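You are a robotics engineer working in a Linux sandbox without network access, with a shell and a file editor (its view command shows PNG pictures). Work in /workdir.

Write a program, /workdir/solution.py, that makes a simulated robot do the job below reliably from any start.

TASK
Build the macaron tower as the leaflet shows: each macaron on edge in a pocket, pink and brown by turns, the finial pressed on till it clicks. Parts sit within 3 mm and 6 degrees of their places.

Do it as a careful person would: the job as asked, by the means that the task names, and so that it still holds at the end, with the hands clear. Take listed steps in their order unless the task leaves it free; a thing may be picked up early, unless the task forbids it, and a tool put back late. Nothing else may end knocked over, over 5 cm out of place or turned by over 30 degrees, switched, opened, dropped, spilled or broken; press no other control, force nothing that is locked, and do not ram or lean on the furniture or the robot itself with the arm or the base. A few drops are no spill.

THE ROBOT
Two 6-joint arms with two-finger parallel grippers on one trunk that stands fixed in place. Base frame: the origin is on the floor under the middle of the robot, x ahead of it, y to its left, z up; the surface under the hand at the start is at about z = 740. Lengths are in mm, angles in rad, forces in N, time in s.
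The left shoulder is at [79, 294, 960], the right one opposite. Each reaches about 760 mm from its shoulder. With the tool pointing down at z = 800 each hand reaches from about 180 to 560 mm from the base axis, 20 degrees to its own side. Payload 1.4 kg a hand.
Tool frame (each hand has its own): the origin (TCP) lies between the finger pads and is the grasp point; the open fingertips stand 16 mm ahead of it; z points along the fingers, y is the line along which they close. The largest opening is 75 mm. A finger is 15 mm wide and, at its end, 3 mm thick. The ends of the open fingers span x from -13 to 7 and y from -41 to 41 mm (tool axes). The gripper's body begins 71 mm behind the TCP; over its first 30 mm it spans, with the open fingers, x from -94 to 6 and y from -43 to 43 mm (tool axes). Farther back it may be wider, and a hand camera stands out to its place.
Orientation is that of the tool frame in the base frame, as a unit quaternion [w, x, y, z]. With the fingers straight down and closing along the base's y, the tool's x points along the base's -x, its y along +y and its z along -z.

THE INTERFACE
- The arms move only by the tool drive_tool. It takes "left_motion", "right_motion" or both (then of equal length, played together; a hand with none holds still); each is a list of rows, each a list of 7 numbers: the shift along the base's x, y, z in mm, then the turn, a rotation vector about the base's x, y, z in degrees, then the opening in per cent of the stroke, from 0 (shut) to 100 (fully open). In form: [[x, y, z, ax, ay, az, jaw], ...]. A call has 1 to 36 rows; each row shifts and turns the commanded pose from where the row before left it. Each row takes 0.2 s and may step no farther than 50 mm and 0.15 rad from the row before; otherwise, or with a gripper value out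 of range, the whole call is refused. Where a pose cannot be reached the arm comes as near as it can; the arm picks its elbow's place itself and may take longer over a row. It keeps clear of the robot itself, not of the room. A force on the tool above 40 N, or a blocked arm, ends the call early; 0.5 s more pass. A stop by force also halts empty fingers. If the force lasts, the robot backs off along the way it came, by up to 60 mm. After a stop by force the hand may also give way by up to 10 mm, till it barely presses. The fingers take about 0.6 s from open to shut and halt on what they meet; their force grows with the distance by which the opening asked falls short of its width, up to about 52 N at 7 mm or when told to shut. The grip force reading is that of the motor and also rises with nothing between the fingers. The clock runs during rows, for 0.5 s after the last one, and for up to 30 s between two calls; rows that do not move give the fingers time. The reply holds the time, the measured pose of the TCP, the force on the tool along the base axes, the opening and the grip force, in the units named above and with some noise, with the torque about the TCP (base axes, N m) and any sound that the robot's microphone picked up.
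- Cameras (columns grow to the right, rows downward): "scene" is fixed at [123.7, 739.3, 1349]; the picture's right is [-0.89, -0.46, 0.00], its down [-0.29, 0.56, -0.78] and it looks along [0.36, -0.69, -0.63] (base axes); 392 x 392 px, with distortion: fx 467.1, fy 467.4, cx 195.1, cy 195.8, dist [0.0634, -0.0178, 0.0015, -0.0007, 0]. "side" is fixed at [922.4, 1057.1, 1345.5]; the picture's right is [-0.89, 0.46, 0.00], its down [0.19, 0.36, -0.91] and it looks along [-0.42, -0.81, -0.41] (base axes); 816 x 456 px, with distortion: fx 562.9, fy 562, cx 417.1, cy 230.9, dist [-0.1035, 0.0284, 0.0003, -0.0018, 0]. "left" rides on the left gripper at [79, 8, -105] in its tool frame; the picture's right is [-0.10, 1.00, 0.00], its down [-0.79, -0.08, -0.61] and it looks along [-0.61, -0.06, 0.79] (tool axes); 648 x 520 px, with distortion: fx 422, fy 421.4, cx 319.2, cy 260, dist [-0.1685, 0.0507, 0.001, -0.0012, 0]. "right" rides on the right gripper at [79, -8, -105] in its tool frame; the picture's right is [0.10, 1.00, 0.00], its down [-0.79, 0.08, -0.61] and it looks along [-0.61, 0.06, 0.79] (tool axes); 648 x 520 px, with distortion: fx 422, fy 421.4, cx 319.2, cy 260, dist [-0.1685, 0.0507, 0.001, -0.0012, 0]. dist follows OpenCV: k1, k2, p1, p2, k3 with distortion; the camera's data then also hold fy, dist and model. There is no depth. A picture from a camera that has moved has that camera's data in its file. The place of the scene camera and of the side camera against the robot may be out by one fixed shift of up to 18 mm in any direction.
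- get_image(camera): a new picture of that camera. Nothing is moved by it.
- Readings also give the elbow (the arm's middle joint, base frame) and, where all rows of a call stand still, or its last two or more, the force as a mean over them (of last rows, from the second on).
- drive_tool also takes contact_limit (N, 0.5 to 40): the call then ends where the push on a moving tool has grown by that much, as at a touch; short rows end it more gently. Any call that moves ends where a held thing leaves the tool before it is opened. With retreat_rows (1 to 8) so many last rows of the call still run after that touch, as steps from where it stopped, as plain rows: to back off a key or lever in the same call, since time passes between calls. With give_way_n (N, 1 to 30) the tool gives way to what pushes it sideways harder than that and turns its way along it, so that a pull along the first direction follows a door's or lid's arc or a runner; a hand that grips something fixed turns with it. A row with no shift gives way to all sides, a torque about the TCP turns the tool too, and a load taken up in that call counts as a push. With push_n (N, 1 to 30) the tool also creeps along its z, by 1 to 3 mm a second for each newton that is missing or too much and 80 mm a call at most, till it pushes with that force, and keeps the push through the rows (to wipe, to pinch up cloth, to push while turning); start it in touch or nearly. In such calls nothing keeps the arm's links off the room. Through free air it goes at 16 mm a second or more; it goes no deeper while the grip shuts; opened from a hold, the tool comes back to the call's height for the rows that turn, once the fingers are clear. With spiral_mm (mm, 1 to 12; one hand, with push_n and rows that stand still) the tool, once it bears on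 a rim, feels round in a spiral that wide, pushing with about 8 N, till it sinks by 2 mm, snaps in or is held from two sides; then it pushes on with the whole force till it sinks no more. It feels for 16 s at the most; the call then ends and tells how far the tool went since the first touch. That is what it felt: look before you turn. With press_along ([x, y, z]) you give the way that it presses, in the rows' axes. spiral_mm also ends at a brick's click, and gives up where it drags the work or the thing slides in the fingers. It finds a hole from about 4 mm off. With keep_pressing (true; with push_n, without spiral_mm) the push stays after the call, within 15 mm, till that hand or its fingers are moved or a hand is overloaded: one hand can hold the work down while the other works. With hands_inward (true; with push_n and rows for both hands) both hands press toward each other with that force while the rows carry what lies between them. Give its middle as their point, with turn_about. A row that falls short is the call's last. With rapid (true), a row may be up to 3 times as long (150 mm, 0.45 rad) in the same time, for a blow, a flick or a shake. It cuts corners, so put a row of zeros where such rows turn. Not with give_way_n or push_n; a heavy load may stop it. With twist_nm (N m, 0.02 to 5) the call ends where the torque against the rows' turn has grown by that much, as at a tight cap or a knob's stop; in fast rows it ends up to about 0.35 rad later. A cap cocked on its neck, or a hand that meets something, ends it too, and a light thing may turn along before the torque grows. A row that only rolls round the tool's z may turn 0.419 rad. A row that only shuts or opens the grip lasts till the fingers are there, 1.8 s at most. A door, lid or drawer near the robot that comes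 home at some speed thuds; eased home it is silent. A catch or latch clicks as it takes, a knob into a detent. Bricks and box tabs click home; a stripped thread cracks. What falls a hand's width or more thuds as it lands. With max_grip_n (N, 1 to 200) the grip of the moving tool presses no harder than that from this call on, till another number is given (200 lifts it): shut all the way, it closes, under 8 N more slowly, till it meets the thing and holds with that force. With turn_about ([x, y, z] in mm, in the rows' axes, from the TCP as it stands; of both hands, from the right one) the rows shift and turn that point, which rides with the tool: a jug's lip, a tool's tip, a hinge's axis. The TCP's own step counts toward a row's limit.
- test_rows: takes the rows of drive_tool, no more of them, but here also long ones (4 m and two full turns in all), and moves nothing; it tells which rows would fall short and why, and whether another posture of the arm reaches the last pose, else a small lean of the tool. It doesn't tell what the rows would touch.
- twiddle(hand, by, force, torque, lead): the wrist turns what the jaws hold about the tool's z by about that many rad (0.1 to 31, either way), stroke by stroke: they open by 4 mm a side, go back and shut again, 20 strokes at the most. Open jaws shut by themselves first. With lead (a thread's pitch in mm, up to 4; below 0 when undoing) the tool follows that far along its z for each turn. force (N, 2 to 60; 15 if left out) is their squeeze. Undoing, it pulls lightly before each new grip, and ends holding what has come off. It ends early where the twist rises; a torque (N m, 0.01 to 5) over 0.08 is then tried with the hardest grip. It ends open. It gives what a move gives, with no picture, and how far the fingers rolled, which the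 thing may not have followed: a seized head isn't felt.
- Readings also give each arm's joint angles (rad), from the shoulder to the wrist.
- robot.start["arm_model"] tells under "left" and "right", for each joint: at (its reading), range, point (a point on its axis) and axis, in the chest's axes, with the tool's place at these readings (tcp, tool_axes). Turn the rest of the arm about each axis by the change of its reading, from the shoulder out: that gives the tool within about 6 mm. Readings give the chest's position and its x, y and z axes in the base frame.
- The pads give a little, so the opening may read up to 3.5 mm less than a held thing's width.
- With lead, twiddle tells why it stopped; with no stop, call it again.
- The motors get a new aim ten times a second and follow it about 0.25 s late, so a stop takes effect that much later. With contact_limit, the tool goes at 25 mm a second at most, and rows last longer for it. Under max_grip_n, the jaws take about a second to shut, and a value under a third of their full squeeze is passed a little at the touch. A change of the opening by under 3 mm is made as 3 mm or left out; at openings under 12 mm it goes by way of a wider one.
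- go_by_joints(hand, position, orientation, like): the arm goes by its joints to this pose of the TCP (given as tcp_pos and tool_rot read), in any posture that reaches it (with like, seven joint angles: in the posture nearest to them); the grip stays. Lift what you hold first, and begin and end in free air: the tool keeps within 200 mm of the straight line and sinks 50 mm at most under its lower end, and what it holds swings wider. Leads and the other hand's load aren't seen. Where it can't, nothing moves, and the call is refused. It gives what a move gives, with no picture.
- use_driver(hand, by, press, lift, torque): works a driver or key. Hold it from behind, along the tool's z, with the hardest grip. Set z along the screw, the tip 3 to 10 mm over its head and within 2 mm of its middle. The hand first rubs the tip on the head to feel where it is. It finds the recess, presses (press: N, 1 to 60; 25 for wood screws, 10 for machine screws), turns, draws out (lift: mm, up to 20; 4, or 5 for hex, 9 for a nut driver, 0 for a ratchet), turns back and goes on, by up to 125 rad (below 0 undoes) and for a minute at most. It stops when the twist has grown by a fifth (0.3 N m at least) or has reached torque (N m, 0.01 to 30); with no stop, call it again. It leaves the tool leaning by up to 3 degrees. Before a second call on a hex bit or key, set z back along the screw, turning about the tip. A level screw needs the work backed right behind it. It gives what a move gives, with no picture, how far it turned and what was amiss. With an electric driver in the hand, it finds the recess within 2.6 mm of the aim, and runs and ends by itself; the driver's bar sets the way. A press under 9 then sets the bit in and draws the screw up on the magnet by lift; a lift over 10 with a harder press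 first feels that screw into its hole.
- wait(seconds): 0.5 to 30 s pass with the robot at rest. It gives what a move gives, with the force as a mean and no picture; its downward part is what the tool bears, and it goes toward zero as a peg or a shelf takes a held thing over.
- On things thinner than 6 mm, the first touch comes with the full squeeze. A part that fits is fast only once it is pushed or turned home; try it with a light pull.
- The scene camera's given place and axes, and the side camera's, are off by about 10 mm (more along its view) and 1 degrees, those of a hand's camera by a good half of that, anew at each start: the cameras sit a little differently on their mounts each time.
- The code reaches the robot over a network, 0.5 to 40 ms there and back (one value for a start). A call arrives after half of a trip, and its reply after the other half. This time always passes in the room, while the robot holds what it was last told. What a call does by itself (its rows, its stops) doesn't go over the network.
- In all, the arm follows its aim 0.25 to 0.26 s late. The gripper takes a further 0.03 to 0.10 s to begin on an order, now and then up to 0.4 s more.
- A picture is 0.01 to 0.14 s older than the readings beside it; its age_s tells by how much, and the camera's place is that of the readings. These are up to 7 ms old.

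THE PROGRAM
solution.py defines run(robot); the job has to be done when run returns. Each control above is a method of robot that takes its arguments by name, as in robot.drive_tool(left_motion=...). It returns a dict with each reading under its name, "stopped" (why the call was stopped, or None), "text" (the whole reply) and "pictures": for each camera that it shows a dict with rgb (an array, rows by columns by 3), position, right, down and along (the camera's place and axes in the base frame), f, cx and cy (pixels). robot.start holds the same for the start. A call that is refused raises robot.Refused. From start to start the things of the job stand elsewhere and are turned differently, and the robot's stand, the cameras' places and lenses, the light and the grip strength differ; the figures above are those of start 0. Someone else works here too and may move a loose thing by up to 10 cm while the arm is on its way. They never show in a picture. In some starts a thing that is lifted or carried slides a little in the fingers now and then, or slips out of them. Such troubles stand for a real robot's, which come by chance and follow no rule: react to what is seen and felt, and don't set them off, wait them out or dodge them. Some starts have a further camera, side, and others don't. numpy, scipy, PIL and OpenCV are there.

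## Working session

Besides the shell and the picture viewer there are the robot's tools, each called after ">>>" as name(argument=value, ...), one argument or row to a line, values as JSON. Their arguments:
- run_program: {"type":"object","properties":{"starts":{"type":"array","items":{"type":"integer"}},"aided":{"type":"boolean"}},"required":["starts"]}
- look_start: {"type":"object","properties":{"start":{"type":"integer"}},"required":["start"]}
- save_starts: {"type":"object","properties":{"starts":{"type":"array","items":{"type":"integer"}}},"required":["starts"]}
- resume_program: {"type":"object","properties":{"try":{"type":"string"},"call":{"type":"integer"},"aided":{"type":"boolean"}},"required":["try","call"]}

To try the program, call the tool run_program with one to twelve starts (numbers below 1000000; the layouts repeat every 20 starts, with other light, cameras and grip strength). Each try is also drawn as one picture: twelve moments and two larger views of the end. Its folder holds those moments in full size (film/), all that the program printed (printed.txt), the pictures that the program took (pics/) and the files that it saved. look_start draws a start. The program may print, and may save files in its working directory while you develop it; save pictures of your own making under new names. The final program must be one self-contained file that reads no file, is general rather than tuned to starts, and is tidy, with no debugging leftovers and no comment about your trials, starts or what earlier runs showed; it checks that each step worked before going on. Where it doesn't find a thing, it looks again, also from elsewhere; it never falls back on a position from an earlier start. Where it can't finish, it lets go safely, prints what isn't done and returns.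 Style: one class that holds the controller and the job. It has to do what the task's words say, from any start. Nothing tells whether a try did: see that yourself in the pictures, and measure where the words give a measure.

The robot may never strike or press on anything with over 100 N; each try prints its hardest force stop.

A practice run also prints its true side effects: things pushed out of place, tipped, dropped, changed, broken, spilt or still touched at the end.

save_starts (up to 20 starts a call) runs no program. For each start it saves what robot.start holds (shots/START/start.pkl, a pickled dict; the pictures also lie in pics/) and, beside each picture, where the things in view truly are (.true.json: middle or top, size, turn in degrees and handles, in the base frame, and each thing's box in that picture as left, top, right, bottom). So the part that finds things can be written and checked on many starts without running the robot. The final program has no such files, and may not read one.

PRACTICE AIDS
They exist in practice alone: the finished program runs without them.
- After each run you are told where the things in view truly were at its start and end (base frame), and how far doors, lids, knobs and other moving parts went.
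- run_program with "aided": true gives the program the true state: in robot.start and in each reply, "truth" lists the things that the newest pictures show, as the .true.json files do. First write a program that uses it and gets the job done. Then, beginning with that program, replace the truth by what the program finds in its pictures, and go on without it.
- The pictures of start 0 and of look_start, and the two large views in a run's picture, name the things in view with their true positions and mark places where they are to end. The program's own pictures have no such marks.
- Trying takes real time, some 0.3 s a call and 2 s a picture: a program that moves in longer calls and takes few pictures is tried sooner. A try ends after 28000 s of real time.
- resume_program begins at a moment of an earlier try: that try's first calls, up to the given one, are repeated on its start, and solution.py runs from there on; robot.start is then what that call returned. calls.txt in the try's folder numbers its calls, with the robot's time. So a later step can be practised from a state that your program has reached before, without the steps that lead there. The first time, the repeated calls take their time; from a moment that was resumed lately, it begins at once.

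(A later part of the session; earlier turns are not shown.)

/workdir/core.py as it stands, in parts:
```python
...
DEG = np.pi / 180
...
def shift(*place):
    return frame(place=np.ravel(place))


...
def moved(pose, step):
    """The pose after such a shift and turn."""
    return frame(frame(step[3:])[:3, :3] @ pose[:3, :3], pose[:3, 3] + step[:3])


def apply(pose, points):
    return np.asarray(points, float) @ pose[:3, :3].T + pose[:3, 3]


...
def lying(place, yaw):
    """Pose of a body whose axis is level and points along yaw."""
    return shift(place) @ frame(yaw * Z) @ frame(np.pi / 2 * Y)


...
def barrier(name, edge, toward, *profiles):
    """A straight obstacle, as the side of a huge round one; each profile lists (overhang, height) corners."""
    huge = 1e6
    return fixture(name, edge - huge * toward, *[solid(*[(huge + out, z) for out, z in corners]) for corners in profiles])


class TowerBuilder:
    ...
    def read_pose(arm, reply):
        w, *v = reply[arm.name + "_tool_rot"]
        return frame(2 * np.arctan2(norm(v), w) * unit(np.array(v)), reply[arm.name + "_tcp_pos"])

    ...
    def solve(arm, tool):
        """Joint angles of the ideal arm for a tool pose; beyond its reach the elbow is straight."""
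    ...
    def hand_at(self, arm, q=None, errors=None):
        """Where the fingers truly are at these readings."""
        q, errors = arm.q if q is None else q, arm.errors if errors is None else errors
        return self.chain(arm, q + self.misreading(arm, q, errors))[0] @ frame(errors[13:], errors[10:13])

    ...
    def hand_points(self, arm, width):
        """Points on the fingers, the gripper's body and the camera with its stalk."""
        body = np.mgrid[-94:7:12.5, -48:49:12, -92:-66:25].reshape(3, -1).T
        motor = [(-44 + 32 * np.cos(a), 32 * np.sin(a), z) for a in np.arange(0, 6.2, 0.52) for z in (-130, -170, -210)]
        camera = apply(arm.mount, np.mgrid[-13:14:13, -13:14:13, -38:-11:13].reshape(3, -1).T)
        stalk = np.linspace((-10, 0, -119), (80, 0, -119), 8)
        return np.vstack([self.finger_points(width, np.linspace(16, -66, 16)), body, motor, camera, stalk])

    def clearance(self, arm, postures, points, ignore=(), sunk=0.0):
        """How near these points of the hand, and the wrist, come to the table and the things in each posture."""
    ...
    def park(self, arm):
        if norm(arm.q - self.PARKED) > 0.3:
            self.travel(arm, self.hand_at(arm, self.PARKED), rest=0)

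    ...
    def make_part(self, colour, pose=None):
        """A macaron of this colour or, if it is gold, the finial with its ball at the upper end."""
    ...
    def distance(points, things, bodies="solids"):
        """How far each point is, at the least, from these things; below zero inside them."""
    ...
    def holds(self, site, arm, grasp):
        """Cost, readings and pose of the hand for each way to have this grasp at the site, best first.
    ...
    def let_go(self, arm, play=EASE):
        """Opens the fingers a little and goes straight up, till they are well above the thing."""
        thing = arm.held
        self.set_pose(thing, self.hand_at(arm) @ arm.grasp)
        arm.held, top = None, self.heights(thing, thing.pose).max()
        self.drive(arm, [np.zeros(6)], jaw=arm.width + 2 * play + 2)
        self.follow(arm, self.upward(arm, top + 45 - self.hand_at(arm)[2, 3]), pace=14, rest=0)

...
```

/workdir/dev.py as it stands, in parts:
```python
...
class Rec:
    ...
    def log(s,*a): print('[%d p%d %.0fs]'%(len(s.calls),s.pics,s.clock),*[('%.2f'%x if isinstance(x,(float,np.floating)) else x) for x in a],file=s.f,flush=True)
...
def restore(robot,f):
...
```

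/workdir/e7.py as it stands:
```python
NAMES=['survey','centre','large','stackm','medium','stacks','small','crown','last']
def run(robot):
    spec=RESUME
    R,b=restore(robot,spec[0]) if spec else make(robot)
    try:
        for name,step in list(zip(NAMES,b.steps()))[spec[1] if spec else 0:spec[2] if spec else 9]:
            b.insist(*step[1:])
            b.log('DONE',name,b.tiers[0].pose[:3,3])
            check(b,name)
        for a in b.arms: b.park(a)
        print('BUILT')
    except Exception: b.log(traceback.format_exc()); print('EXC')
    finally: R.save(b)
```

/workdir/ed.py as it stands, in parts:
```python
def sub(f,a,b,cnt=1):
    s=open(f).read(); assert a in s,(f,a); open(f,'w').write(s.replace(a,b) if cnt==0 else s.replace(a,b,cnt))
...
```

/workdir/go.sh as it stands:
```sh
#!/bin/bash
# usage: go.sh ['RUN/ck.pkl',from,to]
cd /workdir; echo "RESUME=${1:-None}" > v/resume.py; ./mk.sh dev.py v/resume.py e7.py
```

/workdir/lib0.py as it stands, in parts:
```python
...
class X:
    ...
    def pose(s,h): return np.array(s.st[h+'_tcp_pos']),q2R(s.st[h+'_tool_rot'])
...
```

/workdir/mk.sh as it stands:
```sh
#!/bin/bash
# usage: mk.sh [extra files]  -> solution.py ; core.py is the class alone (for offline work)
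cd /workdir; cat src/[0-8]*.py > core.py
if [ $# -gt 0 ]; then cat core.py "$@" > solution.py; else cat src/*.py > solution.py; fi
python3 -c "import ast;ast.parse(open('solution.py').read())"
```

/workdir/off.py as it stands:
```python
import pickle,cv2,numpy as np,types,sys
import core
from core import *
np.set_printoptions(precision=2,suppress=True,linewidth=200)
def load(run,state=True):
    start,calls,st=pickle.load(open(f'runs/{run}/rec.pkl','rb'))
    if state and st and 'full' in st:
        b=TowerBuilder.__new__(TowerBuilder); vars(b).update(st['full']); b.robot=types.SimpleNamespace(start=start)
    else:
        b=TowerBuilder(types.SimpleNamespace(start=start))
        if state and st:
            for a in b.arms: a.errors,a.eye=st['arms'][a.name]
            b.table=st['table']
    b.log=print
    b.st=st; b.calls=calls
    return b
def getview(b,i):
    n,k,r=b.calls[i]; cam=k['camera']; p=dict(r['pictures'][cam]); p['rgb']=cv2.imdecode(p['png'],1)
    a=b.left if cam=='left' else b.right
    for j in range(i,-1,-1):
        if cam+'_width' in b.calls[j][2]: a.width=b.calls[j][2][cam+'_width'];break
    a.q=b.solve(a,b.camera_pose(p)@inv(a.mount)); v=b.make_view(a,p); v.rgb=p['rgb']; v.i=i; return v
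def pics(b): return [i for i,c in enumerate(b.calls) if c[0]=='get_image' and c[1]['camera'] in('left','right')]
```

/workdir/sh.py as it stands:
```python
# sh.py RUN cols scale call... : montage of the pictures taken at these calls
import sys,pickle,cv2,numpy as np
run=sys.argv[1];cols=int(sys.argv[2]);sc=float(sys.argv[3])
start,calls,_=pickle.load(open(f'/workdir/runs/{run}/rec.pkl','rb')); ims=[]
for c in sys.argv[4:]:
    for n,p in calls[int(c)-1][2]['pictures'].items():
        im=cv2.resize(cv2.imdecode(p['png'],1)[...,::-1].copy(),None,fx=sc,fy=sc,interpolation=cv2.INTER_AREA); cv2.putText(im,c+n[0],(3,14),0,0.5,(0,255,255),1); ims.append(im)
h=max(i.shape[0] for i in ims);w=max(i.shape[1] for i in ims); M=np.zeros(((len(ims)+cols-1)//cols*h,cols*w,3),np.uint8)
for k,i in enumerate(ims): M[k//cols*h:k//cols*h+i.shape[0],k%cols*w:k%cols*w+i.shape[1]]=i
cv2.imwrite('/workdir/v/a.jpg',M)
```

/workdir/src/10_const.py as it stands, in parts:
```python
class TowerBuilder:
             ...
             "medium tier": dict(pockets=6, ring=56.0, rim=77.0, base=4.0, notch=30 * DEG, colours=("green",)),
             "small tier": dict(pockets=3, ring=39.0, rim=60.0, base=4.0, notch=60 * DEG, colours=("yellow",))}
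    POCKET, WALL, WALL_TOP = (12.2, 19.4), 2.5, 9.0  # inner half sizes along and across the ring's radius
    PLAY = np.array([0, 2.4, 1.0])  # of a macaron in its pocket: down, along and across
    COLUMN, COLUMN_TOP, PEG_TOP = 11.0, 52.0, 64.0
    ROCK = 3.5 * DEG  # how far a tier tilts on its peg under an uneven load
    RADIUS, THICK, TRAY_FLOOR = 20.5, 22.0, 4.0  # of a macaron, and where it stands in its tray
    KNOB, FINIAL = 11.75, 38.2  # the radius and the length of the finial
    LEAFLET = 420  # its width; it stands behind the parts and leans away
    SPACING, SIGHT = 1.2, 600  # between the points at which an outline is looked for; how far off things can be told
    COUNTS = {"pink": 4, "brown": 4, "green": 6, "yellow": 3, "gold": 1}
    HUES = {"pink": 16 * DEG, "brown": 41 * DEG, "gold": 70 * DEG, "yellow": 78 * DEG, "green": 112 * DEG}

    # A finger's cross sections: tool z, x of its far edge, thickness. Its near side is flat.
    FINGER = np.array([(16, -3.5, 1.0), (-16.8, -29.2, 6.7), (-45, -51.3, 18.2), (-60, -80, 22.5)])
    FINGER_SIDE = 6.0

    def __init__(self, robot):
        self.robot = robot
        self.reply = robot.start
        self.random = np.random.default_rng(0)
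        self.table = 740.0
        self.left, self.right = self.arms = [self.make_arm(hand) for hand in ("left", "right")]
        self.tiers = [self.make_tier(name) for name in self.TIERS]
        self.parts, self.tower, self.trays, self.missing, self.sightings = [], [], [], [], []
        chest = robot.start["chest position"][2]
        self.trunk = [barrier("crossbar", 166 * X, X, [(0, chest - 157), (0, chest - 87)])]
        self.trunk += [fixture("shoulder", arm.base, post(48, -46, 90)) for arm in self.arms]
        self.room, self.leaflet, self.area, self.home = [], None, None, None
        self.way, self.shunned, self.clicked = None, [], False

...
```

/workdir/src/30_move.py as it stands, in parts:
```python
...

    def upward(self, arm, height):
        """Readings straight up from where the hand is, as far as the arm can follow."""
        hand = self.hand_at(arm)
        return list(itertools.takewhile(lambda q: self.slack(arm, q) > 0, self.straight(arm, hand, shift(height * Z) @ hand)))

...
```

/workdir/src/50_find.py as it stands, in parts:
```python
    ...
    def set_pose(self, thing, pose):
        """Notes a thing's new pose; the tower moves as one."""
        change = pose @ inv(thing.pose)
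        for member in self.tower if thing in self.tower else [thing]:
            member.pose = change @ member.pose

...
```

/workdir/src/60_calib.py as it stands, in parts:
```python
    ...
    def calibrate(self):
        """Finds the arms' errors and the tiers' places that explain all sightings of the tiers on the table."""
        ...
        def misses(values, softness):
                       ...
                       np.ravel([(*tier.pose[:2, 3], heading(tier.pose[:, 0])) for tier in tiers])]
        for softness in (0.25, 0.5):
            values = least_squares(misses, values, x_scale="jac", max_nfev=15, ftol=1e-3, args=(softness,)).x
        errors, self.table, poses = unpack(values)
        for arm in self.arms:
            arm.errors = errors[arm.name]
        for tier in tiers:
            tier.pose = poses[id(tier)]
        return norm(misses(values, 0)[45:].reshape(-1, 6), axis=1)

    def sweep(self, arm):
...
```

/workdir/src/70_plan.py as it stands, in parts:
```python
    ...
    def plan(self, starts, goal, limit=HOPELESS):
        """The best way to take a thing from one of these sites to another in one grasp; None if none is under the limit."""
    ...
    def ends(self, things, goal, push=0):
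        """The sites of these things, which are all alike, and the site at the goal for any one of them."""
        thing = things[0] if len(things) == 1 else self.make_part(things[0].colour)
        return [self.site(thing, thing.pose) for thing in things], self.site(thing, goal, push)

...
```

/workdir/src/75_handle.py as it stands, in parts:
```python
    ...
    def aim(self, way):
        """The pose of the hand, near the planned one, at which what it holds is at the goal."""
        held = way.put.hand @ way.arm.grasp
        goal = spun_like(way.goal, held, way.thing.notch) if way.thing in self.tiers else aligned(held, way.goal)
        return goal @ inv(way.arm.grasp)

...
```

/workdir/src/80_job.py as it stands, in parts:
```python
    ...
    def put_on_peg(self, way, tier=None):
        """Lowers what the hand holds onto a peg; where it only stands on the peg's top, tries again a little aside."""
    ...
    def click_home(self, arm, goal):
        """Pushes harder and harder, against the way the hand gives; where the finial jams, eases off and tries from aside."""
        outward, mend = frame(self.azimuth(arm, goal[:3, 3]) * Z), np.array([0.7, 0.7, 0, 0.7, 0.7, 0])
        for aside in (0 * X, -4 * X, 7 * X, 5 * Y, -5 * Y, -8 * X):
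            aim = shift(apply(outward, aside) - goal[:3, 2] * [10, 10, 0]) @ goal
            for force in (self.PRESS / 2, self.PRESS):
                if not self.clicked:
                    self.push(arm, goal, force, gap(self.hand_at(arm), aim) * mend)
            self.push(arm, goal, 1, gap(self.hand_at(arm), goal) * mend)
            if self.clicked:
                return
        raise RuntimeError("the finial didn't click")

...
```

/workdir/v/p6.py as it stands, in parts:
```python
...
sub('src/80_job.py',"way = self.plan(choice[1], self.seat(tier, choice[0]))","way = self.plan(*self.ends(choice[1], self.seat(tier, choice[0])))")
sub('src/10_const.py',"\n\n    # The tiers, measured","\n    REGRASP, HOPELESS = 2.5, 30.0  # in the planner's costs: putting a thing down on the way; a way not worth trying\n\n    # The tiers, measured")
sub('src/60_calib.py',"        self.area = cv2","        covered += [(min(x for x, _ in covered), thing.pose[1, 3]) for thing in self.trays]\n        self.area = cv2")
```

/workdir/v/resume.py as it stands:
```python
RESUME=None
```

View /workdir/v/a.jpg

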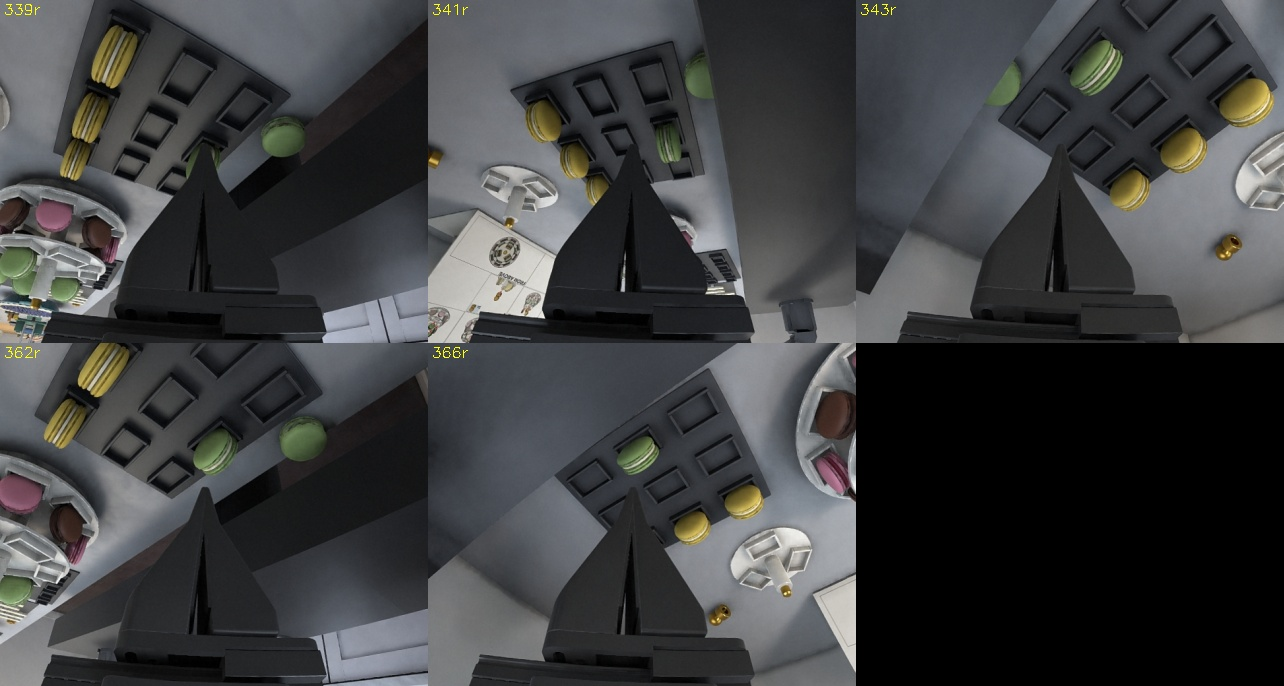

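```bash
cd /workdir; export OMP_NUM_THREADS=1; cat > t81.py <<'E'
from off import *
b=load('039_start72'); b.log=lambda *a:0
g=[p for p in b.parts if p.colour=='green' and p not in b.tower]
print([p.pose[:3,3] for p in g], len(b.shunned), b.table)
g=g[0] if g else b.make_part('green',shift(158,-216,754))
site=b.site(g,g.pose)
others=[o for o in b.things if o is not g]
for arm in b.arms:
  rows=[]
  for gr in site.grasps:
    pts=b.hand_points(arm,gr.width+2*gr.play)
    for h in b.holds(site,arm,gr):
        room=b.clearance(arm,h.postures,pts,[g],0)
        rows.append((min(room[0]-1.5,room[1]-6),h.cost,gr.dislike,room,h.hand[:3,2],h.postures[0]))
  rows.sort(key=lambda r:-r[0])
  print(arm.name,len(rows))
  for r in rows[:8]: print('  %.1f %.1f'%r[:2],*r[2:])
  rows=[r for r in rows if r[3][0]>1.5]; rows.sort(key=lambda r:r[1])
  for r in rows[:6]: print(' *%.1f %.1f'%r[:2],*r[2:])
E
python3 t81.py
```

```text
[] 18 741.4986957708909
left 631
  -17.5 4.1 5 [ -6.34 -11.51] [-0.64 -0.37 -0.67] [1.06 1.29 1.01 0.83 0.7  1.61]
  -17.6 5.5 2 [ -4.64 -11.57] [-0.6  -0.25 -0.76] [1.09 1.4  0.69 1.12 0.84 1.48]
  -17.7 5.5 3 [ -2.36 -11.68] [-0.6  -0.25 -0.76] [1.09 1.4  0.68 1.13 0.84 1.47]
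  -18.0 5.6 5 [ -0.3  -11.98] [-0.6  -0.25 -0.76] [1.08 1.4  0.68 1.14 0.84 1.47]
  -18.3 4.1 2 [ -7.11 -12.33] [-0.64 -0.37 -0.67] [1.07 1.29 1.01 0.81 0.7  1.62]
  -18.6 4.1 3 [ -5.1  -12.56] [-0.64 -0.37 -0.67] [1.06 1.29 1.01 0.82 0.7  1.62]
  -18.7 4.1 5 [ -0.87 -12.74] [-0.5  -0.21 -0.84] [1.11 1.33 0.75 1.1  0.97 1.52]
  -19.4 4.1 2 [ -1.78 -13.37] [-0.5  -0.21 -0.84] [1.12 1.34 0.75 1.08 0.97 1.52]
right 1301
  -9.2 3.3 2 [-7.12 -3.16] [-0.74 -0.   -0.67] [0.34 0.91 2.1  0.95 1.38 0.26]
  -9.5 3.3 5 [-6.37 -3.52] [-0.74 -0.   -0.67] [0.33 0.9  2.09 0.98 1.39 0.25]
  -10.3 2.4 5 [-0.05 -4.35] [-0.65  0.   -0.76] [0.35 0.77 2.2  0.86 1.41 0.29]
  -10.7 2.4 2 [-4.62 -4.69] [-0.65  0.   -0.76] [0.35 0.78 2.21 0.83 1.4  0.3 ]
  -10.7 3.3 3 [-5.11 -4.69] [-0.74 -0.   -0.67] [0.34 0.9  2.09 0.97 1.39 0.26]
  -11.1 3.3 3 [-5.11 -5.15] [-0.74  0.1  -0.67] [0.26 0.89 2.13 0.93 1.34 0.3 ]
  -11.2 3.3 3 [-5.1  -5.17] [-0.74 -0.1  -0.67] [0.41 0.91 2.06 0.99 1.43 0.22]
  -11.5 2.4 3 [-2.34 -5.48] [-0.65  0.   -0.76] [0.35 0.77 2.21 0.85 1.41 0.3 ]
 *-14.6 0.5 5 [ 1.61 -8.58] [-0.31  0.   -0.95] [0.43 0.37 2.54 0.52 1.49 0.43]
 *-15.8 0.9 5 [ 2.85 -9.78] [-0.43 -0.06 -0.9 ] [0.46 0.52 2.4  0.65 1.49 0.32]
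 *-16.4 0.9 3 [  1.99 -10.41] [-0.43 -0.06 -0.9 ] [0.46 0.53 2.41 0.64 1.49 0.32]
 *-16.1 0.9 2 [  2.33 -10.13] [-0.43 -0.06 -0.9 ] [0.46 0.53 2.41 0.62 1.49 0.32]
 *-14.2 0.9 5 [ 5.89 -8.18] [-0.43  0.   -0.9 ] [0.39 0.5  2.43 0.63 1.46 0.38]
 *-13.2 0.9 3 [ 5.04 -7.22] [-0.43  0.   -0.9 ] [0.4  0.51 2.43 0.61 1.46 0.38]
```

```bash
cd /workdir; cp -r src old/src_ctx11; grep -n "\* Z)" src/[3-8]*.py | grep -i "hover\|up \* Z\|height \* Z"; grep -n "self.log\|check(self" src/*.py | cut -c1-150; cat ed.py
```

```text
src/30_move.py:36:        return list(itertools.takewhile(lambda q: self.slack(arm, q) > 0, self.straight(arm, hand, shift(height * Z) @ hand)))
src/30_move.py:42:            was, aim = (self.chain(arm, self.readings_for(arm, shift(up * Z) @ goal))[0] for up in (last, height))
src/70_plan.py:52:            high = self.readings_for(arm, shift(self.HOVER * Z) @ hand) if self.slack(arm, q) > 0.05 else q
src/70_plan.py:71:                eye = apply(shift(self.HOVER * Z) @ option.hand, arm.eye[:3, 3])
src/75_handle.py:12:        self.travel(arm, shift(self.HOVER * Z) @ thing.pose @ own, jaw=opening + 20)
src/75_handle.py:61:        self.travel(way.arm, shift(self.HOVER * Z) @ self.aim(way) @ shift(aside * Y), rise=2 * self.RADIUS + 18, pace=24)
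src/75_handle.py:97:            self.travel(arm, shift(self.HOVER * Z) @ arm.origin, rise=25)
src/80_job.py:177:        arm, hover = way.arm, shift(self.HOVER * Z)
src/50_find.py:41:        self.log("refit", thing.name, int(fit.support), fit.share, gap(thing.pose, fit.pose) * np.repeat([1, 1 / DEG], 3))
src/50_find.py:79:            self.log("held", arm.held.name, int(fit.support), fit.share, gap(arm.grasp, fit.pose) * np.repeat([1, 1 / DEG], 3), arm.
src/50_find.py:104:            self.log("spot", tier.name, int(best.support), best.share, best.pose[:3, 3]) if not rough else 0
src/50_find.py:198:                self.log("rival", least, part.colour, part.pose[:3, 3], np.arccos(abs(part.pose[2, 2])) / DEG, part.merit) if apart
src/50_find.py:223:        self.log("STUDIED", place, [(p.colour[0], p.pose[:3, 3].round().tolist(), int(np.arccos(abs(p.pose[2, 2])) / DEG)) for p in
src/60_calib.py:71:            self.log("cal", self.calibrate())
src/60_calib.py:94:                    self.log(arm.name, tier.name, int(fit.support), fit.share, gap(tier.pose, fit.pose))
src/60_calib.py:104:        self.log("cal", self.calibrate())
src/60_calib.py:119:        self.log("FOUND", len(self.parts), [t.pose[:3, 3] for t in self.tiers + self.of_colour("gold")], self.table)
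src/60_calib.py:145:        self.log("FOOT", apply(origin, (far, aside, 0)), slope, score, best)
src/75_handle.py:6:        self.log("WAY", arm.name, thing.name, thing.pose[:3, 3], way.cost, way.grasp.width, way.take.postures[0], way.put.postures[
src/75_handle.py:24:        self.log("took", thing.name, gap(thing.pose @ own, self.hand_at(arm)) * np.repeat([1, 1 / DEG], 3), arm.width, self.reply[
src/80_job.py:11:        self.log("RESULT", (inv(seat) @ macaron.pose)[:3, 3] * [-1, 1, 1], (inv(seat) @ macaron.pose)[:2, 2] / DEG) if view else 0
src/80_job.py:110:        self.log("examine", macaron.name, [(int(fit.support), round(float(fit.share), 2)) for fit in fits])
src/80_job.py:135:        self.log("pressed", force, gap(goal, self.hand_at(arm)) * np.repeat([1, 1 / DEG], 3), self.reply[arm.name + "_wrist_force"],
src/80_job.py:169:        self.log("STACKED", offset[:3, 3], offset[:2, 2] / DEG, wrap(turn, tier.notch) / DEG)
src/80_job.py:186:        check(self, "over" + tier.name[0])
src/80_job.py:202:        check(self, "overf")
src/80_job.py:217:                self.log("TROUBLE", trouble)
def sub(f,a,b,cnt=1):
    s=open(f).read(); assert a in s,(f,a); open(f,'w').write(s.replace(a,b) if cnt==0 else s.replace(a,b,cnt))
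def cut(f,a,b,new):
    s=open(f).read(); i=s.index(a); j=s.index(b,i) if b else len(s); open(f,'w').write(s[:i]+new+s[j:])
```

```bash
cd /workdir; export OMP_NUM_THREADS=1; cat > t82.py <<'E'
from off import *
b=load('039_start72'); b.log=lambda *a:0; b.shunned=[]
goal=shift(330,-60,b.table+11)
for y in (-350,-216,-60,60,300):
  row=[]
  for x in (150,160,170,180,190,200,210):
    for kind in ('flat','edge'):
        g=b.make_part('green',shift(x,y,b.table+11.5) if kind=='flat' else lying((x,y,b.table+20.5),0.7))
        sv=b.parts,b.trays; b.parts=[p for p in b.parts if p in b.tower]+[g]; b.trays=[]
        ws=[b.plan(*b.ends([g],gl)) for gl in (goal,lying((330,-60,b.table+20.5),0),lying((330,-60,b.table+20.5),1.5),shift(330,250,b.table+11))]
        ws=[w.cost for w in ws if w]
        row.append('%s%s'%(kind[0],int(min(ws)) if ws else '-'))
        b.parts,b.trays=sv
    row.append('|')
  print(y,*row,flush=True)
E
time python3 t82.py
python3 - <<'E'
import sys; sys.path.insert(0,'/workdir')
from ed import *
sub('src/10_const.py','''    LEAFLET = 420''','''    CROSSBAR = 166  # how far the trunk's crossbar, which overhangs the table, reaches forward
    LEAFLET = 420''')
sub('src/10_const.py','barrier("crossbar", 166 * X,','barrier("crossbar", self.CROSSBAR * X,')
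sub('src/30_move.py','''    def upward(self, arm, height):
        """Readings straight up from''','''    def raised(self, pose, height):
        """The pose that much higher; from under the crossbar the way up slants forward."""
        return shift(height * (Z + X * np.interp(pose[0, 3] - self.CROSSBAR, (5, 25), (1, 0)))) @ pose

    def upward(self, arm, height):
        """Readings straight up from''')
sub('src/30_move.py','shift(height * Z) @ hand)','self.raised(hand, height))')
sub('src/30_move.py','shift(up * Z) @ goal)','self.raised(goal, up))')
sub('src/70_plan.py','shift(self.HOVER * Z) @ hand)','self.raised(hand, self.HOVER))')
sub('src/70_plan.py','shift(self.HOVER * Z) @ option.hand,','self.raised(option.hand, self.HOVER),')
sub('src/75_handle.py','shift(self.HOVER * Z) @ thing.pose @ own,','self.raised(thing.pose @ own, self.HOVER),')
sub('src/75_handle.py','shift(self.HOVER * Z) @ self.aim(way) @','self.raised(self.aim(way), self.HOVER) @')
sub('src/75_handle.py','shift(self.HOVER * Z) @ arm.origin,','self.raised(arm.origin, self.HOVER),')
sub('src/60_calib.py','''            self.log("cal", self.calibrate())''','''            self.calibrate()''')
sub('src/60_calib.py','''        self.log("cal", self.calibrate())''','''        self.calibrate()''')
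sub('src/60_calib.py','''        return norm(misses(values, 0)[45:].reshape(-1, 6), axis=1)
''','')
E
./go.sh; sed -i 's/^b=load.*/&; b.CROSSBAR=166/' t82.py; time python3 t82.py
```

```text
-350 f- e- | f- e- | f- e- | f6 e- | f4 e- | f3 e2 | f3 e2 |
-216 f- e- | f- e- | f- e- | f6 e- | f4 e- | f3 e0 | f3 e0 |
-60 f- e- | f- e- | f- e- | f7 e- | f3 e- | f3 e0 | f3 e0 |
60 f- e- | f- e- | f- e- | f- e- | f- e- | f- e- | f- e- |
300 f- e- | f- e- | f- e- | f5 e- | f3 e- | f3 e0 | f3 e0 |
Still running in the background as job /tmp/bash_jobs.1000/29c20b3c3b63 (pid 3875).
real	8m54.806s
user	8m53.450s
sys	0m0.106s
```

```bash
cd /workdir; cat e11.py; ls runs/03[5-8]*; cat /tmp/bash_jobs.1000/29c20b3c3b63/stdout; for r in 035_start66 036_start66 037_start37 038_start37; do echo $r; grep -h "WAY.*finial\|pressed\|snap" runs/$r/log.txt | tail -14 | cut -c1-170; done
```

```text
def run(robot):
    R,b=restore(robot,RESUME[0])
    try:
        way,tier=b.way,b.tiers[2]; arm=way.arm
        arm.q=b.solve(arm,b.read_pose(arm,robot.start))
        goal=moved(b.hand_at(arm),-np.array(GAP)*np.repeat([1,DEG],3))
        for far,turn in PLAN:
          for force in (1,15,30):
            if not b.clicked:
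                aside=apply(frame((b.azimuth(arm,goal[:3,3])+turn*np.pi/2)*Z),far*X)*(force>1)
                b.push(arm,goal,force,gap(b.hand_at(arm),shift(aside)@goal)*[0.7,0.7,0,0.7,0.7,0])
        b.push(arm,goal,1,gap(b.hand_at(arm),goal)*[0.7,0.7,0,0.7,0.7,0])
        print(b.clicked, robot.start[arm.name+'_wrist_force'], open('log.txt').read()[-1500:])
    except Exception: print(traceback.format_exc())
runs/035_start66:
calls.txt
film
film.png
log.txt
pics
printed.txt
solution.py

runs/036_start66:
calls.txt
film
film.png
log.txt
printed.txt
solution.py

runs/037_start37:
calls.txt
film
film.png
log.txt
printed.txt
solution.py

runs/038_start37:
calls.txt
film
film.png
log.txt
printed.txt
solution.py
-350 f- e- | f- e- | f- e- | f6 e- | f4 e- | f3 e2 | f3 e2 |
-216 f- e- | f- e- | f- e- | f6 e- | f4 e- | f3 e0 | f3 e0 |
-60 f- e- | f- e- | f- e- | f7 e- | f3 e- | f3 e0 | f3 e0 |
60 f- e- | f- e- | f- e- | f- e- | f- e- | f- e- | f- e- |
300 f- e- | f- e- | f- e- | f5 e- | f3 e- | f3 e0 | f3 e0 |
035_start66
[6 p1 1038s] pressed 7 [ 3.31  2.54 12.59  1.16 -1.13  0.02] [5.4, 4.2, 8.7] 22.50
[7 p1 1039s] pressed 1 [ 2.85  1.77 13.13  0.92 -0.71 -0.01] [-7.2, -4.7, -3.3] 22.50
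[15 p2 1047s] pressed 7 [ 3.03  1.84  1.38  0.54 -0.27 -0.22] [4.3, 3.7, 9.9] 22.50
[16 p2 1048s] TEXT ['heard: snap']
[16 p2 1048s] pressed 15 [-1.47  0.57 -0.7   0.27 -0.24 -0.14] [-1.1, -1.1, 15.6] 22.50
[17 p2 1049s] pressed 1 [-0.94  0.81  0.92  0.1  -0.04 -0.18] [1.6, 1.9, 5.4] 22.50
036_start66
[1 p0 1059s] pressed 30 [-0.02 -0.4  -9.27  0.64 -0.84  0.16] [-6.1, -3.8, 27.1] 22.50
[2 p0 1060s] pressed 30 [-0.96 -1.14 -9.81  0.93 -1.36  0.07] [-5.2, -4.4, 29.1] 22.50
[3 p0 1062s] pressed 30 [ -1.98  -0.17 -10.02   1.03  -1.46   0.33] [-2.1, -0.6, 31.3] 22.50
[4 p0 1063s] TEXT ['heard: snap']
[4 p0 1063s] pressed 30 [  1.74   0.77 -10.9    0.03  -0.05   0.19] [-5.9, -4.2, 28.8] 22.50
[5 p0 1064s] pressed 1 [ 3.29  1.8  -0.44 -0.3   0.68  0.18] [-5.7, -3.7, 3.8] 22.40
037_start37
[1 p0 1037s] pressed 30 [ 3.88 -3.28 -9.06 -0.27 -0.48 -0.25] [-2.8, 2.3, 30.9] 22.70
[2 p0 1038s] pressed 30 [ 3.91 -3.16 -9.28 -1.1  -1.66 -0.31] [-3.8, 2.1, 29.1] 22.70
[3 p0 1040s] pressed 30 [ 6.15 -1.44 -9.43 -1.31 -1.1  -0.16] [-3.7, 0.9, 31.1] 22.70
[4 p0 1041s] pressed 30 [ 3.57 -5.51 -9.71 -0.97 -1.37 -0.59] [-1.3, 1.1, 29.9] 22.70
[5 p0 1042s] pressed 30 [  7.1   -5.46 -10.09  -0.28  -0.61  -0.39] [-5.7, 4.9, 30.1] 22.70
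[6 p0 1044s] pressed 30 [  2.49  -2.46 -10.27  -1.09  -1.69  -0.46] [-3.9, 3.2, 27.8] 22.70
[7 p0 1045s] TEXT ['heard: snap']
[7 p0 1045s] pressed 1 [ 0.23  0.96 -0.8   0.57  0.57 -0.4 ] [-2.7, 1.6, 6.0] 22.70
038_start37
[1 p0 1037s] pressed 1 [ 1.3  -1.    1.62  0.04  0.14 -0.24] [-3.5, 2.9, 3.4] 22.70
[2 p0 1038s] TEXT ['heard: snap']
[2 p0 1038s] pressed 15 [-1.64  1.47 -1.52 -0.35 -0.35 -0.28] [1.4, -0.7, 15.8] 22.70
[3 p0 1040s] pressed 1 [-0.5  -0.33  0.32  0.23  0.31 -0.35] [-7.0, 4.4, 0.0] 22.70
```

```bash
cd /workdir; python3 - <<'E'
import sys; sys.path.insert(0,'/workdir')
from ed import *
sub('src/80_job.py','''            aim = shift(apply(outward, aside) - goal[:3, 2] * [10, 10, 0]) @ goal
            for force in (self.PRESS / 2, self.PRESS):
                if not self.clicked:
''','''            for force in (self.PRESS / 2, self.PRESS):
                aim = shift(apply(outward, aside) - force * goal[:3, 2] * [0.6, 0.6, 0]) @ goal
                if not self.clicked:
''')
E
cat > e12.py <<'E'
def run(robot):
    R,b=restore(robot,RESUME[0])
    try:
        way,tier=b.way,b.tiers[2]; arm=way.arm
        b.click_home(way.arm, b.put_on_peg(way, tier))
        b.let_go(arm,7); b.park(arm)
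    except Exception: print(traceback.format_exc())
    print(''.join(l for l in open('log.txt') if 'pressed' in l or 'snap' in l))
E
echo "RESUME=('039_start77/ck_overf_546.pkl',)" > v/resume.py; ./mk.sh dev.py v/resume.py e12.py; sed -n 544,548p runs/039_start77/calls.txt | cut -c1-150
```

```text
544 1033.6 s get_image
545 1035.1 s drive_tool
546 1036.0 s drive_tool
547 1036.1 s get_image
548 1037.2 s drive_tool
```

>>> resume_program(
  try="039_start77",
  call=546,
)

```text
start 77: the program ran to its end; ended at 1057 s after 15 calls; force stops 0; side effects: none; picture: runs/040_start77/film.png
truly, at the start (base frame, mm): large tier middle [493.0, 31.0, 785.0], turned -91.0 degrees; pink macaron middle [285.0, 156.0, 765.0], turned -87.0 degrees; brown macaron middle [341.0, 159.0, 765.0], turned -87.0 degrees; pink macaron middle [282.0, 222.0, 765.0], turned -87.0 degrees; brown macaron middle [338.0, 225.0, 765.0], turned -87.0 degrees; pink macaron middle [279.0, 288.0, 765.0], turned -87.0 degrees; brown macaron middle [335.0, 291.0, 765.0], turned -87.0 degrees; pink macaron middle [276.0, 354.0, 765.0], turned -87.0 degrees; brown macaron middle [332.0, 357.0, 765.0], turned -87.0 degrees; medium tier middle [510.0, 301.0, 774.0], turned 94.0 degrees; green macaron middle [320.0, -275.0, 765.0], turned -89.0 degrees; green macaron middle [319.0, -209.0, 765.0], turned -89.0 degrees; green macaron middle [318.0, -143.0, 765.0], turned -89.0 degrees; green macaron middle [264.0, -276.0, 765.0], turned -89.0 degrees; green macaron middle [263.0, -210.0, 765.0], turned -89.0 degrees; green macaron middle [262.0, -144.0, 765.0], turned -89.0 degrees
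truly, at the end (base frame, mm): large tier middle [417.0, 20.0, 785.0], turned -88.0 degrees; pink macaron middle [471.0, -34.0, 787.0], turned -134.0 degrees; brown macaron middle [414.0, 95.0, 787.0], turned -179.0 degrees; pink macaron middle [365.0, -37.0, 787.0], turned -44.0 degrees; brown macaron middle [418.0, -57.0, 787.0], turned -178.0 degrees; pink macaron middle [360.0, 71.0, 787.0], turned 48.0 degrees; brown macaron middle [492.0, 20.0, 787.0], turned 92.0 degrees; pink macaron middle [470.0, 73.0, 787.0], turned 137.0 degrees; brown macaron middle [341.0, 17.0, 787.0], turned -88.0 degrees; medium tier middle [417.0, 20.0, 852.0], turned -165.0 degrees; green macaron middle [364.0, 35.0, 843.0], turned -97.0 degrees; green macaron middle [378.0, -19.0, 843.0], turned 135.0 degrees; green macaron middle [457.0, 58.0, 843.0], turned -45.0 degrees; green macaron middle [430.0, -35.0, 843.0], turned -165.0 degrees; green macaron middle [403.0, 74.0, 843.0], turned -165.0 degrees; green macaron middle [472.0, 3.0, 843.0], turned 75.0 degrees
[6 p1 1042s] pressed 7 [-0.68 -0.26  0.95 -0.15 -0.17  0.18] [6.0, -4.5, 5.2] 22.60
[7 p1 1043s] pressed 15.00 [ 2.46 -0.89 -1.37 -1.16 -1.65  0.23] [-5.8, 3.4, 8.6] 22.60
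[8 p1 1044s] pressed 30 [-0.52  0.83 -8.45 -1.16 -1.54 -0.12] [-1.6, 2.0, 25.2] 22.60
[9 p1 1046s] pressed 1 [-0.96 -0.07  0.13  0.13  0.09 -0.14] [-6.7, 3.5, 1.6] 22.60
[10 p1 1047s] pressed 15.00 [-0.13  0.27 -2.07 -0.85 -1.29 -0.11] [-1.4, 0.6, 14.5] 22.60
[11 p1 1048s] TEXT ['heard: snap']
[11 p1 1048s] pressed 30 [-4.32  3.98 -9.04 -0.75 -1.08 -0.19] [-1.5, 1.9, 25.6] 22.60
[12 p1 1050s] pressed 1 [-0.56  1.34 -0.98  0.22  0.29 -0.27] [-5.5, 4.0, -0.3] 22.60
```

```bash
cd /workdir; export OMP_NUM_THREADS=1; cat /tmp/bash_jobs.1000/29c20b3c3b63/stdout | tail -5; python3 sh.py 039_start77 3 0.66 486 509 516 519 527 534 536 544 547; python3 - <<'E'
import pickle
s,c,_=pickle.load(open('/workdir/runs/039_start77/rec.pkl','rb'))
for i in range(505,530):
    a='left' if 'left_motion' in c[i][1] else 'right'
    print(i+1,c[i][0],a,c[i][2].get(a+'_tcp_pos'),c[i][2].get(a+'_wrist_force'),c[i][2].get('stopped'))
E
```

```text
-350 f10 e- | f6 e- | f3 e13 | f4 e- | f4 e- | f3 e2 | f3 e2 |
-216 f10 e- | f6 e- | f3 e13 | f4 e2 | f4 e- | f3 e0 | f3 e0 |
-60 f10 e- | f6 e- | f3 e- | f3 e2 | f3 e- | f3 e0 | f3 e0 |
60 f- e- | f- e- | f- e- | f- e- | f- e- | f- e- | f- e- |
300 f10 e- | f6 e- | f4 e13 | f3 e2 | f3 e- | f3 e0 | f3 e0 |
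506 drive_tool right [668.6, -336.5, 755.2] [-13.5, 0.3, 1.9] None
507 drive_tool right [277.5, -15.4, 796.7] [0.7, 0.6, 2.9] None
508 drive_tool right [278.1, -14.6, 796.0] [-1.5, -3.0, 2.1] None
509 get_image right None None None
510 drive_tool right [280.4, -12.7, 775.5] [-2.6, -2.0, 2.2] None
511 drive_tool right [281.1, -11.1, 764.3] [-0.8, -1.3, 2.7] None
512 drive_tool right [280.9, -11.2, 760.4] [-0.5, 0.0, 2.4] None
513 drive_tool right [281.2, -10.9, 759.5] [-4.2, -5.4, 6.4] None
514 drive_tool right [280.2, -11.8, 757.3] [1.2, 1.7, -0.4] None
515 drive_tool right [281.6, -9.9, 807.7] [-0.1, 0.4, -3.7] None
516 get_image right None None None
517 drive_tool right [389.5, -302.0, 1437.1] [-1.9, 0.9, -4.5] None
518 drive_tool left [266.2, 14.3, 806.9] [-1.4, 2.4, 2.3] None
519 get_image right None None None
520 drive_tool left [267.7, 11.9, 787.6] [-1.9, 3.5, 2.0] None
521 drive_tool left [266.8, 14.1, 774.0] [-0.7, -0.4, 3.5] None
522 drive_tool left [264.8, 13.0, 764.1] [-0.9, 1.4, 3.7] None
523 drive_tool left [265.2, 13.9, 759.4] [-0.1, -0.9, 4.0] None
524 drive_tool left [264.2, 12.9, 759.6] [-0.5, 0.7, 1.5] None
525 drive_tool left [425.1, 177.7, 991.7] [-6.1, -0.9, -2.5] None
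526 drive_tool left [477.4, 230.2, 818.7] [-2.9, -1.3, 1.9] None
527 get_image right None None None
528 drive_tool left [477.4, 228.2, 800.4] [-6.7, -1.6, 3.4] None
529 drive_tool left [478.0, 229.6, 786.4] [-1.3, -0.2, 2.7] None
530 drive_tool left [477.7, 230.4, 780.3] [0.7, 1.0, 1.1] None
```

View /workdir/v/a.jpg

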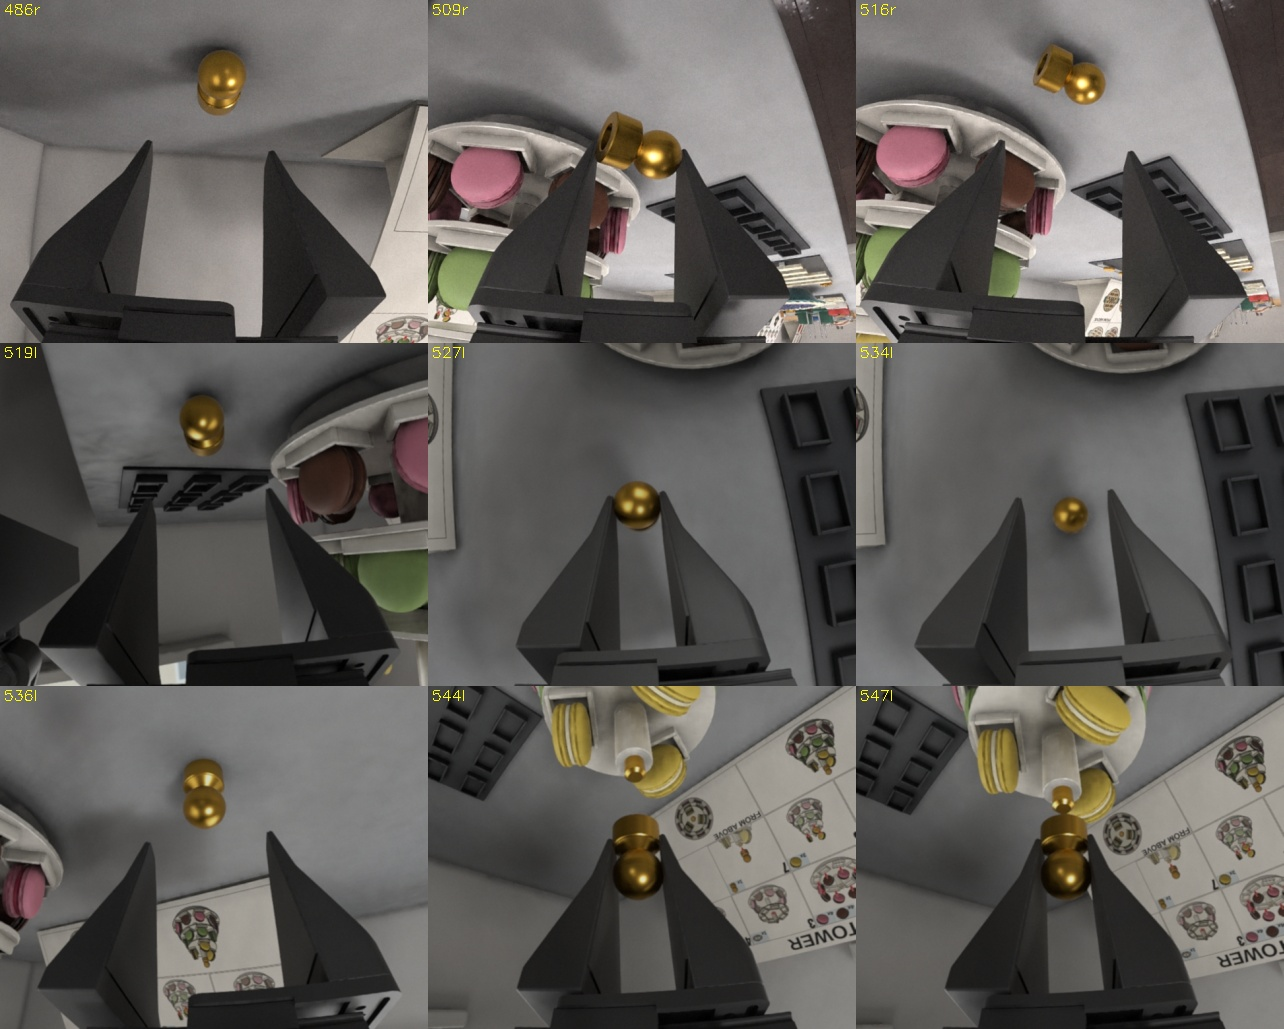

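```bash
cd /workdir; cat > solution.py <<'E'
def run(robot):
    robot.wait(seconds=1)
E
```

```text
(no output)
```

>>> resume_program(
  try="039_start77",
  call=546,
)

```text
start 77: the program ran to its end; ended at 1038 s after 1 calls; force stops 0; side effects: mac finial is still touched; picture: runs/041_start77/film.png
truly, at the start (base frame, mm): large tier middle [493.0, 31.0, 785.0], turned -91.0 degrees; pink macaron middle [285.0, 156.0, 765.0], turned -87.0 degrees; brown macaron middle [341.0, 159.0, 765.0], turned -87.0 degrees; pink macaron middle [282.0, 222.0, 765.0], turned -87.0 degrees; brown macaron middle [338.0, 225.0, 765.0], turned -87.0 degrees; pink macaron middle [279.0, 288.0, 765.0], turned -87.0 degrees; brown macaron middle [335.0, 291.0, 765.0], turned -87.0 degrees; pink macaron middle [276.0, 354.0, 765.0], turned -87.0 degrees; brown macaron middle [332.0, 357.0, 765.0], turned -87.0 degrees; medium tier middle [510.0, 301.0, 774.0], turned 94.0 degrees; green macaron middle [320.0, -275.0, 765.0], turned -89.0 degrees; green macaron middle [319.0, -209.0, 765.0], turned -89.0 degrees; green macaron middle [318.0, -143.0, 765.0], turned -89.0 degrees; green macaron middle [264.0, -276.0, 765.0], turned -89.0 degrees; green macaron middle [263.0, -210.0, 765.0], turned -89.0 degrees; green macaron middle [262.0, -144.0, 765.0], turned -89.0 degrees
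truly, at the end (base frame, mm): large tier middle [417.0, 20.0, 785.0], turned -88.0 degrees; pink macaron middle [471.0, -34.0, 787.0], turned -134.0 degrees; brown macaron middle [414.0, 95.0, 787.0], turned -179.0 degrees; pink macaron middle [365.0, -37.0, 787.0], turned -44.0 degrees; pink macaron middle [360.0, 71.0, 787.0], turned 48.0 degrees; brown macaron middle [492.0, 20.0, 787.0], turned 92.0 degrees; pink macaron middle [470.0, 73.0, 787.0], turned 137.0 degrees; brown macaron middle [341.0, 17.0, 787.0], turned -88.0 degrees; medium tier middle [417.0, 20.0, 852.0], turned -165.0 degrees; green macaron middle [363.0, 35.0, 843.0], turned -97.0 degrees; green macaron middle [378.0, -20.0, 843.0], turned 135.0 degrees; green macaron middle [456.0, 59.0, 843.0], turned -45.0 degrees; green macaron middle [430.0, -35.0, 843.0], turned -165.0 degrees; green macaron middle [402.0, 74.0, 843.0], turned -165.0 degrees; green macaron middle [472.0, 6.0, 843.0], turned 75.0 degrees; small tier middle [417.0, 20.0, 908.0], turned -44.0 degrees
```

```bash
cd /workdir; export OMP_NUM_THREADS=1; ./go.sh; cat > t83.py <<'E'
from off import *
b=load('039_start77'); b.log=lambda *a:0
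g=[p for p in b.tower if p.colour=='green'][3]
b.set_pose(b.tiers[0],shift(-4,3,-1)@b.tiers[0].pose)
print(b.tiers[0].pose[:3,3])
last={}
for i in range(483,546):
    n,k,r=b.calls[i]
    if n!='drive_tool': continue
    arm=b.left if 'left_motion' in k else b.right
    for j in range(i-1,0,-1):
        if arm.name+'_tcp_pos' in b.calls[j][2]: break
    p=b.read_pose(arm,b.calls[j][2]); poses=[]
    for row in k[arm.name+'_motion']:
        for _ in range(3): p=moved(p,np.r_[row[:3],np.array(row[3:6])*DEG]/3); poses.append(p)
    poses.append(b.read_pose(arm,r))
    pts=b.hand_points(arm,r[arm.name+'_width'])
    best=(999,)
    for m,p in enumerate(poses):
        h=b.hand_at(arm,b.solve(arm,p)); d=b.distance(apply(h,pts),[g]); d2=b.distance(apply(h,pts),b.tower[:-1])
        best=min(best,(d.min(),d2.min(),m,len(poses),tuple(pts[d.argmin()].round())))
    if best[0]<60: print(i+1,arm.name,r[arm.name+'_width'],'%.1f %.1f'%best[:2],best[2:4],np.array(best[4]))
E
python3 t83.py
```

```text
[426.71  25.02 768.81]
492 right 0.0 25.0 25.0 (107, 109) [-19. -48. -67.]
507 right 40.6 27.7 10.7 (107, 109) [-71. -20. -55.]
508 right 40.6 27.6 9.2 (6, 7) [-71. -20. -55.]
510 right 40.6 17.8 4.1 (15, 16) [-94. -24. -67.]
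511 right 40.6 11.2 10.6 (8, 13) [-94. -36. -67.]
512 right 40.6 8.5 8.5 (5, 7) [-94. -36. -67.]
513 right 40.6 7.8 7.8 (5, 7) [-94. -36. -67.]
514 right 60.6 7.6 6.2 (3, 4) [-94. -36. -67.]
515 right 60.6 8.3 7.6 (0, 19) [-94. -36. -67.]
517 right 60.6 32.5 12.5 (0, 91) [-38. -30. -28.]
518 left 57.2 32.8 32.8 (86, 106) [ 6. 30. 16.]
520 left 38.2 36.8 30.2 (11, 16) [-80.  42. -61.]
521 left 38.2 33.0 28.9 (3, 13) [-82.  48. -67.]
522 left 38.2 30.3 28.5 (8, 13) [-94.  48. -67.]
523 left 38.2 28.7 27.1 (6, 7) [-94.  48. -67.]
524 left 22.9 28.7 28.7 (0, 7) [-94.  48. -67.]
525 left 22.9 30.3 30.3 (1, 109) [-94.  48. -67.]
```

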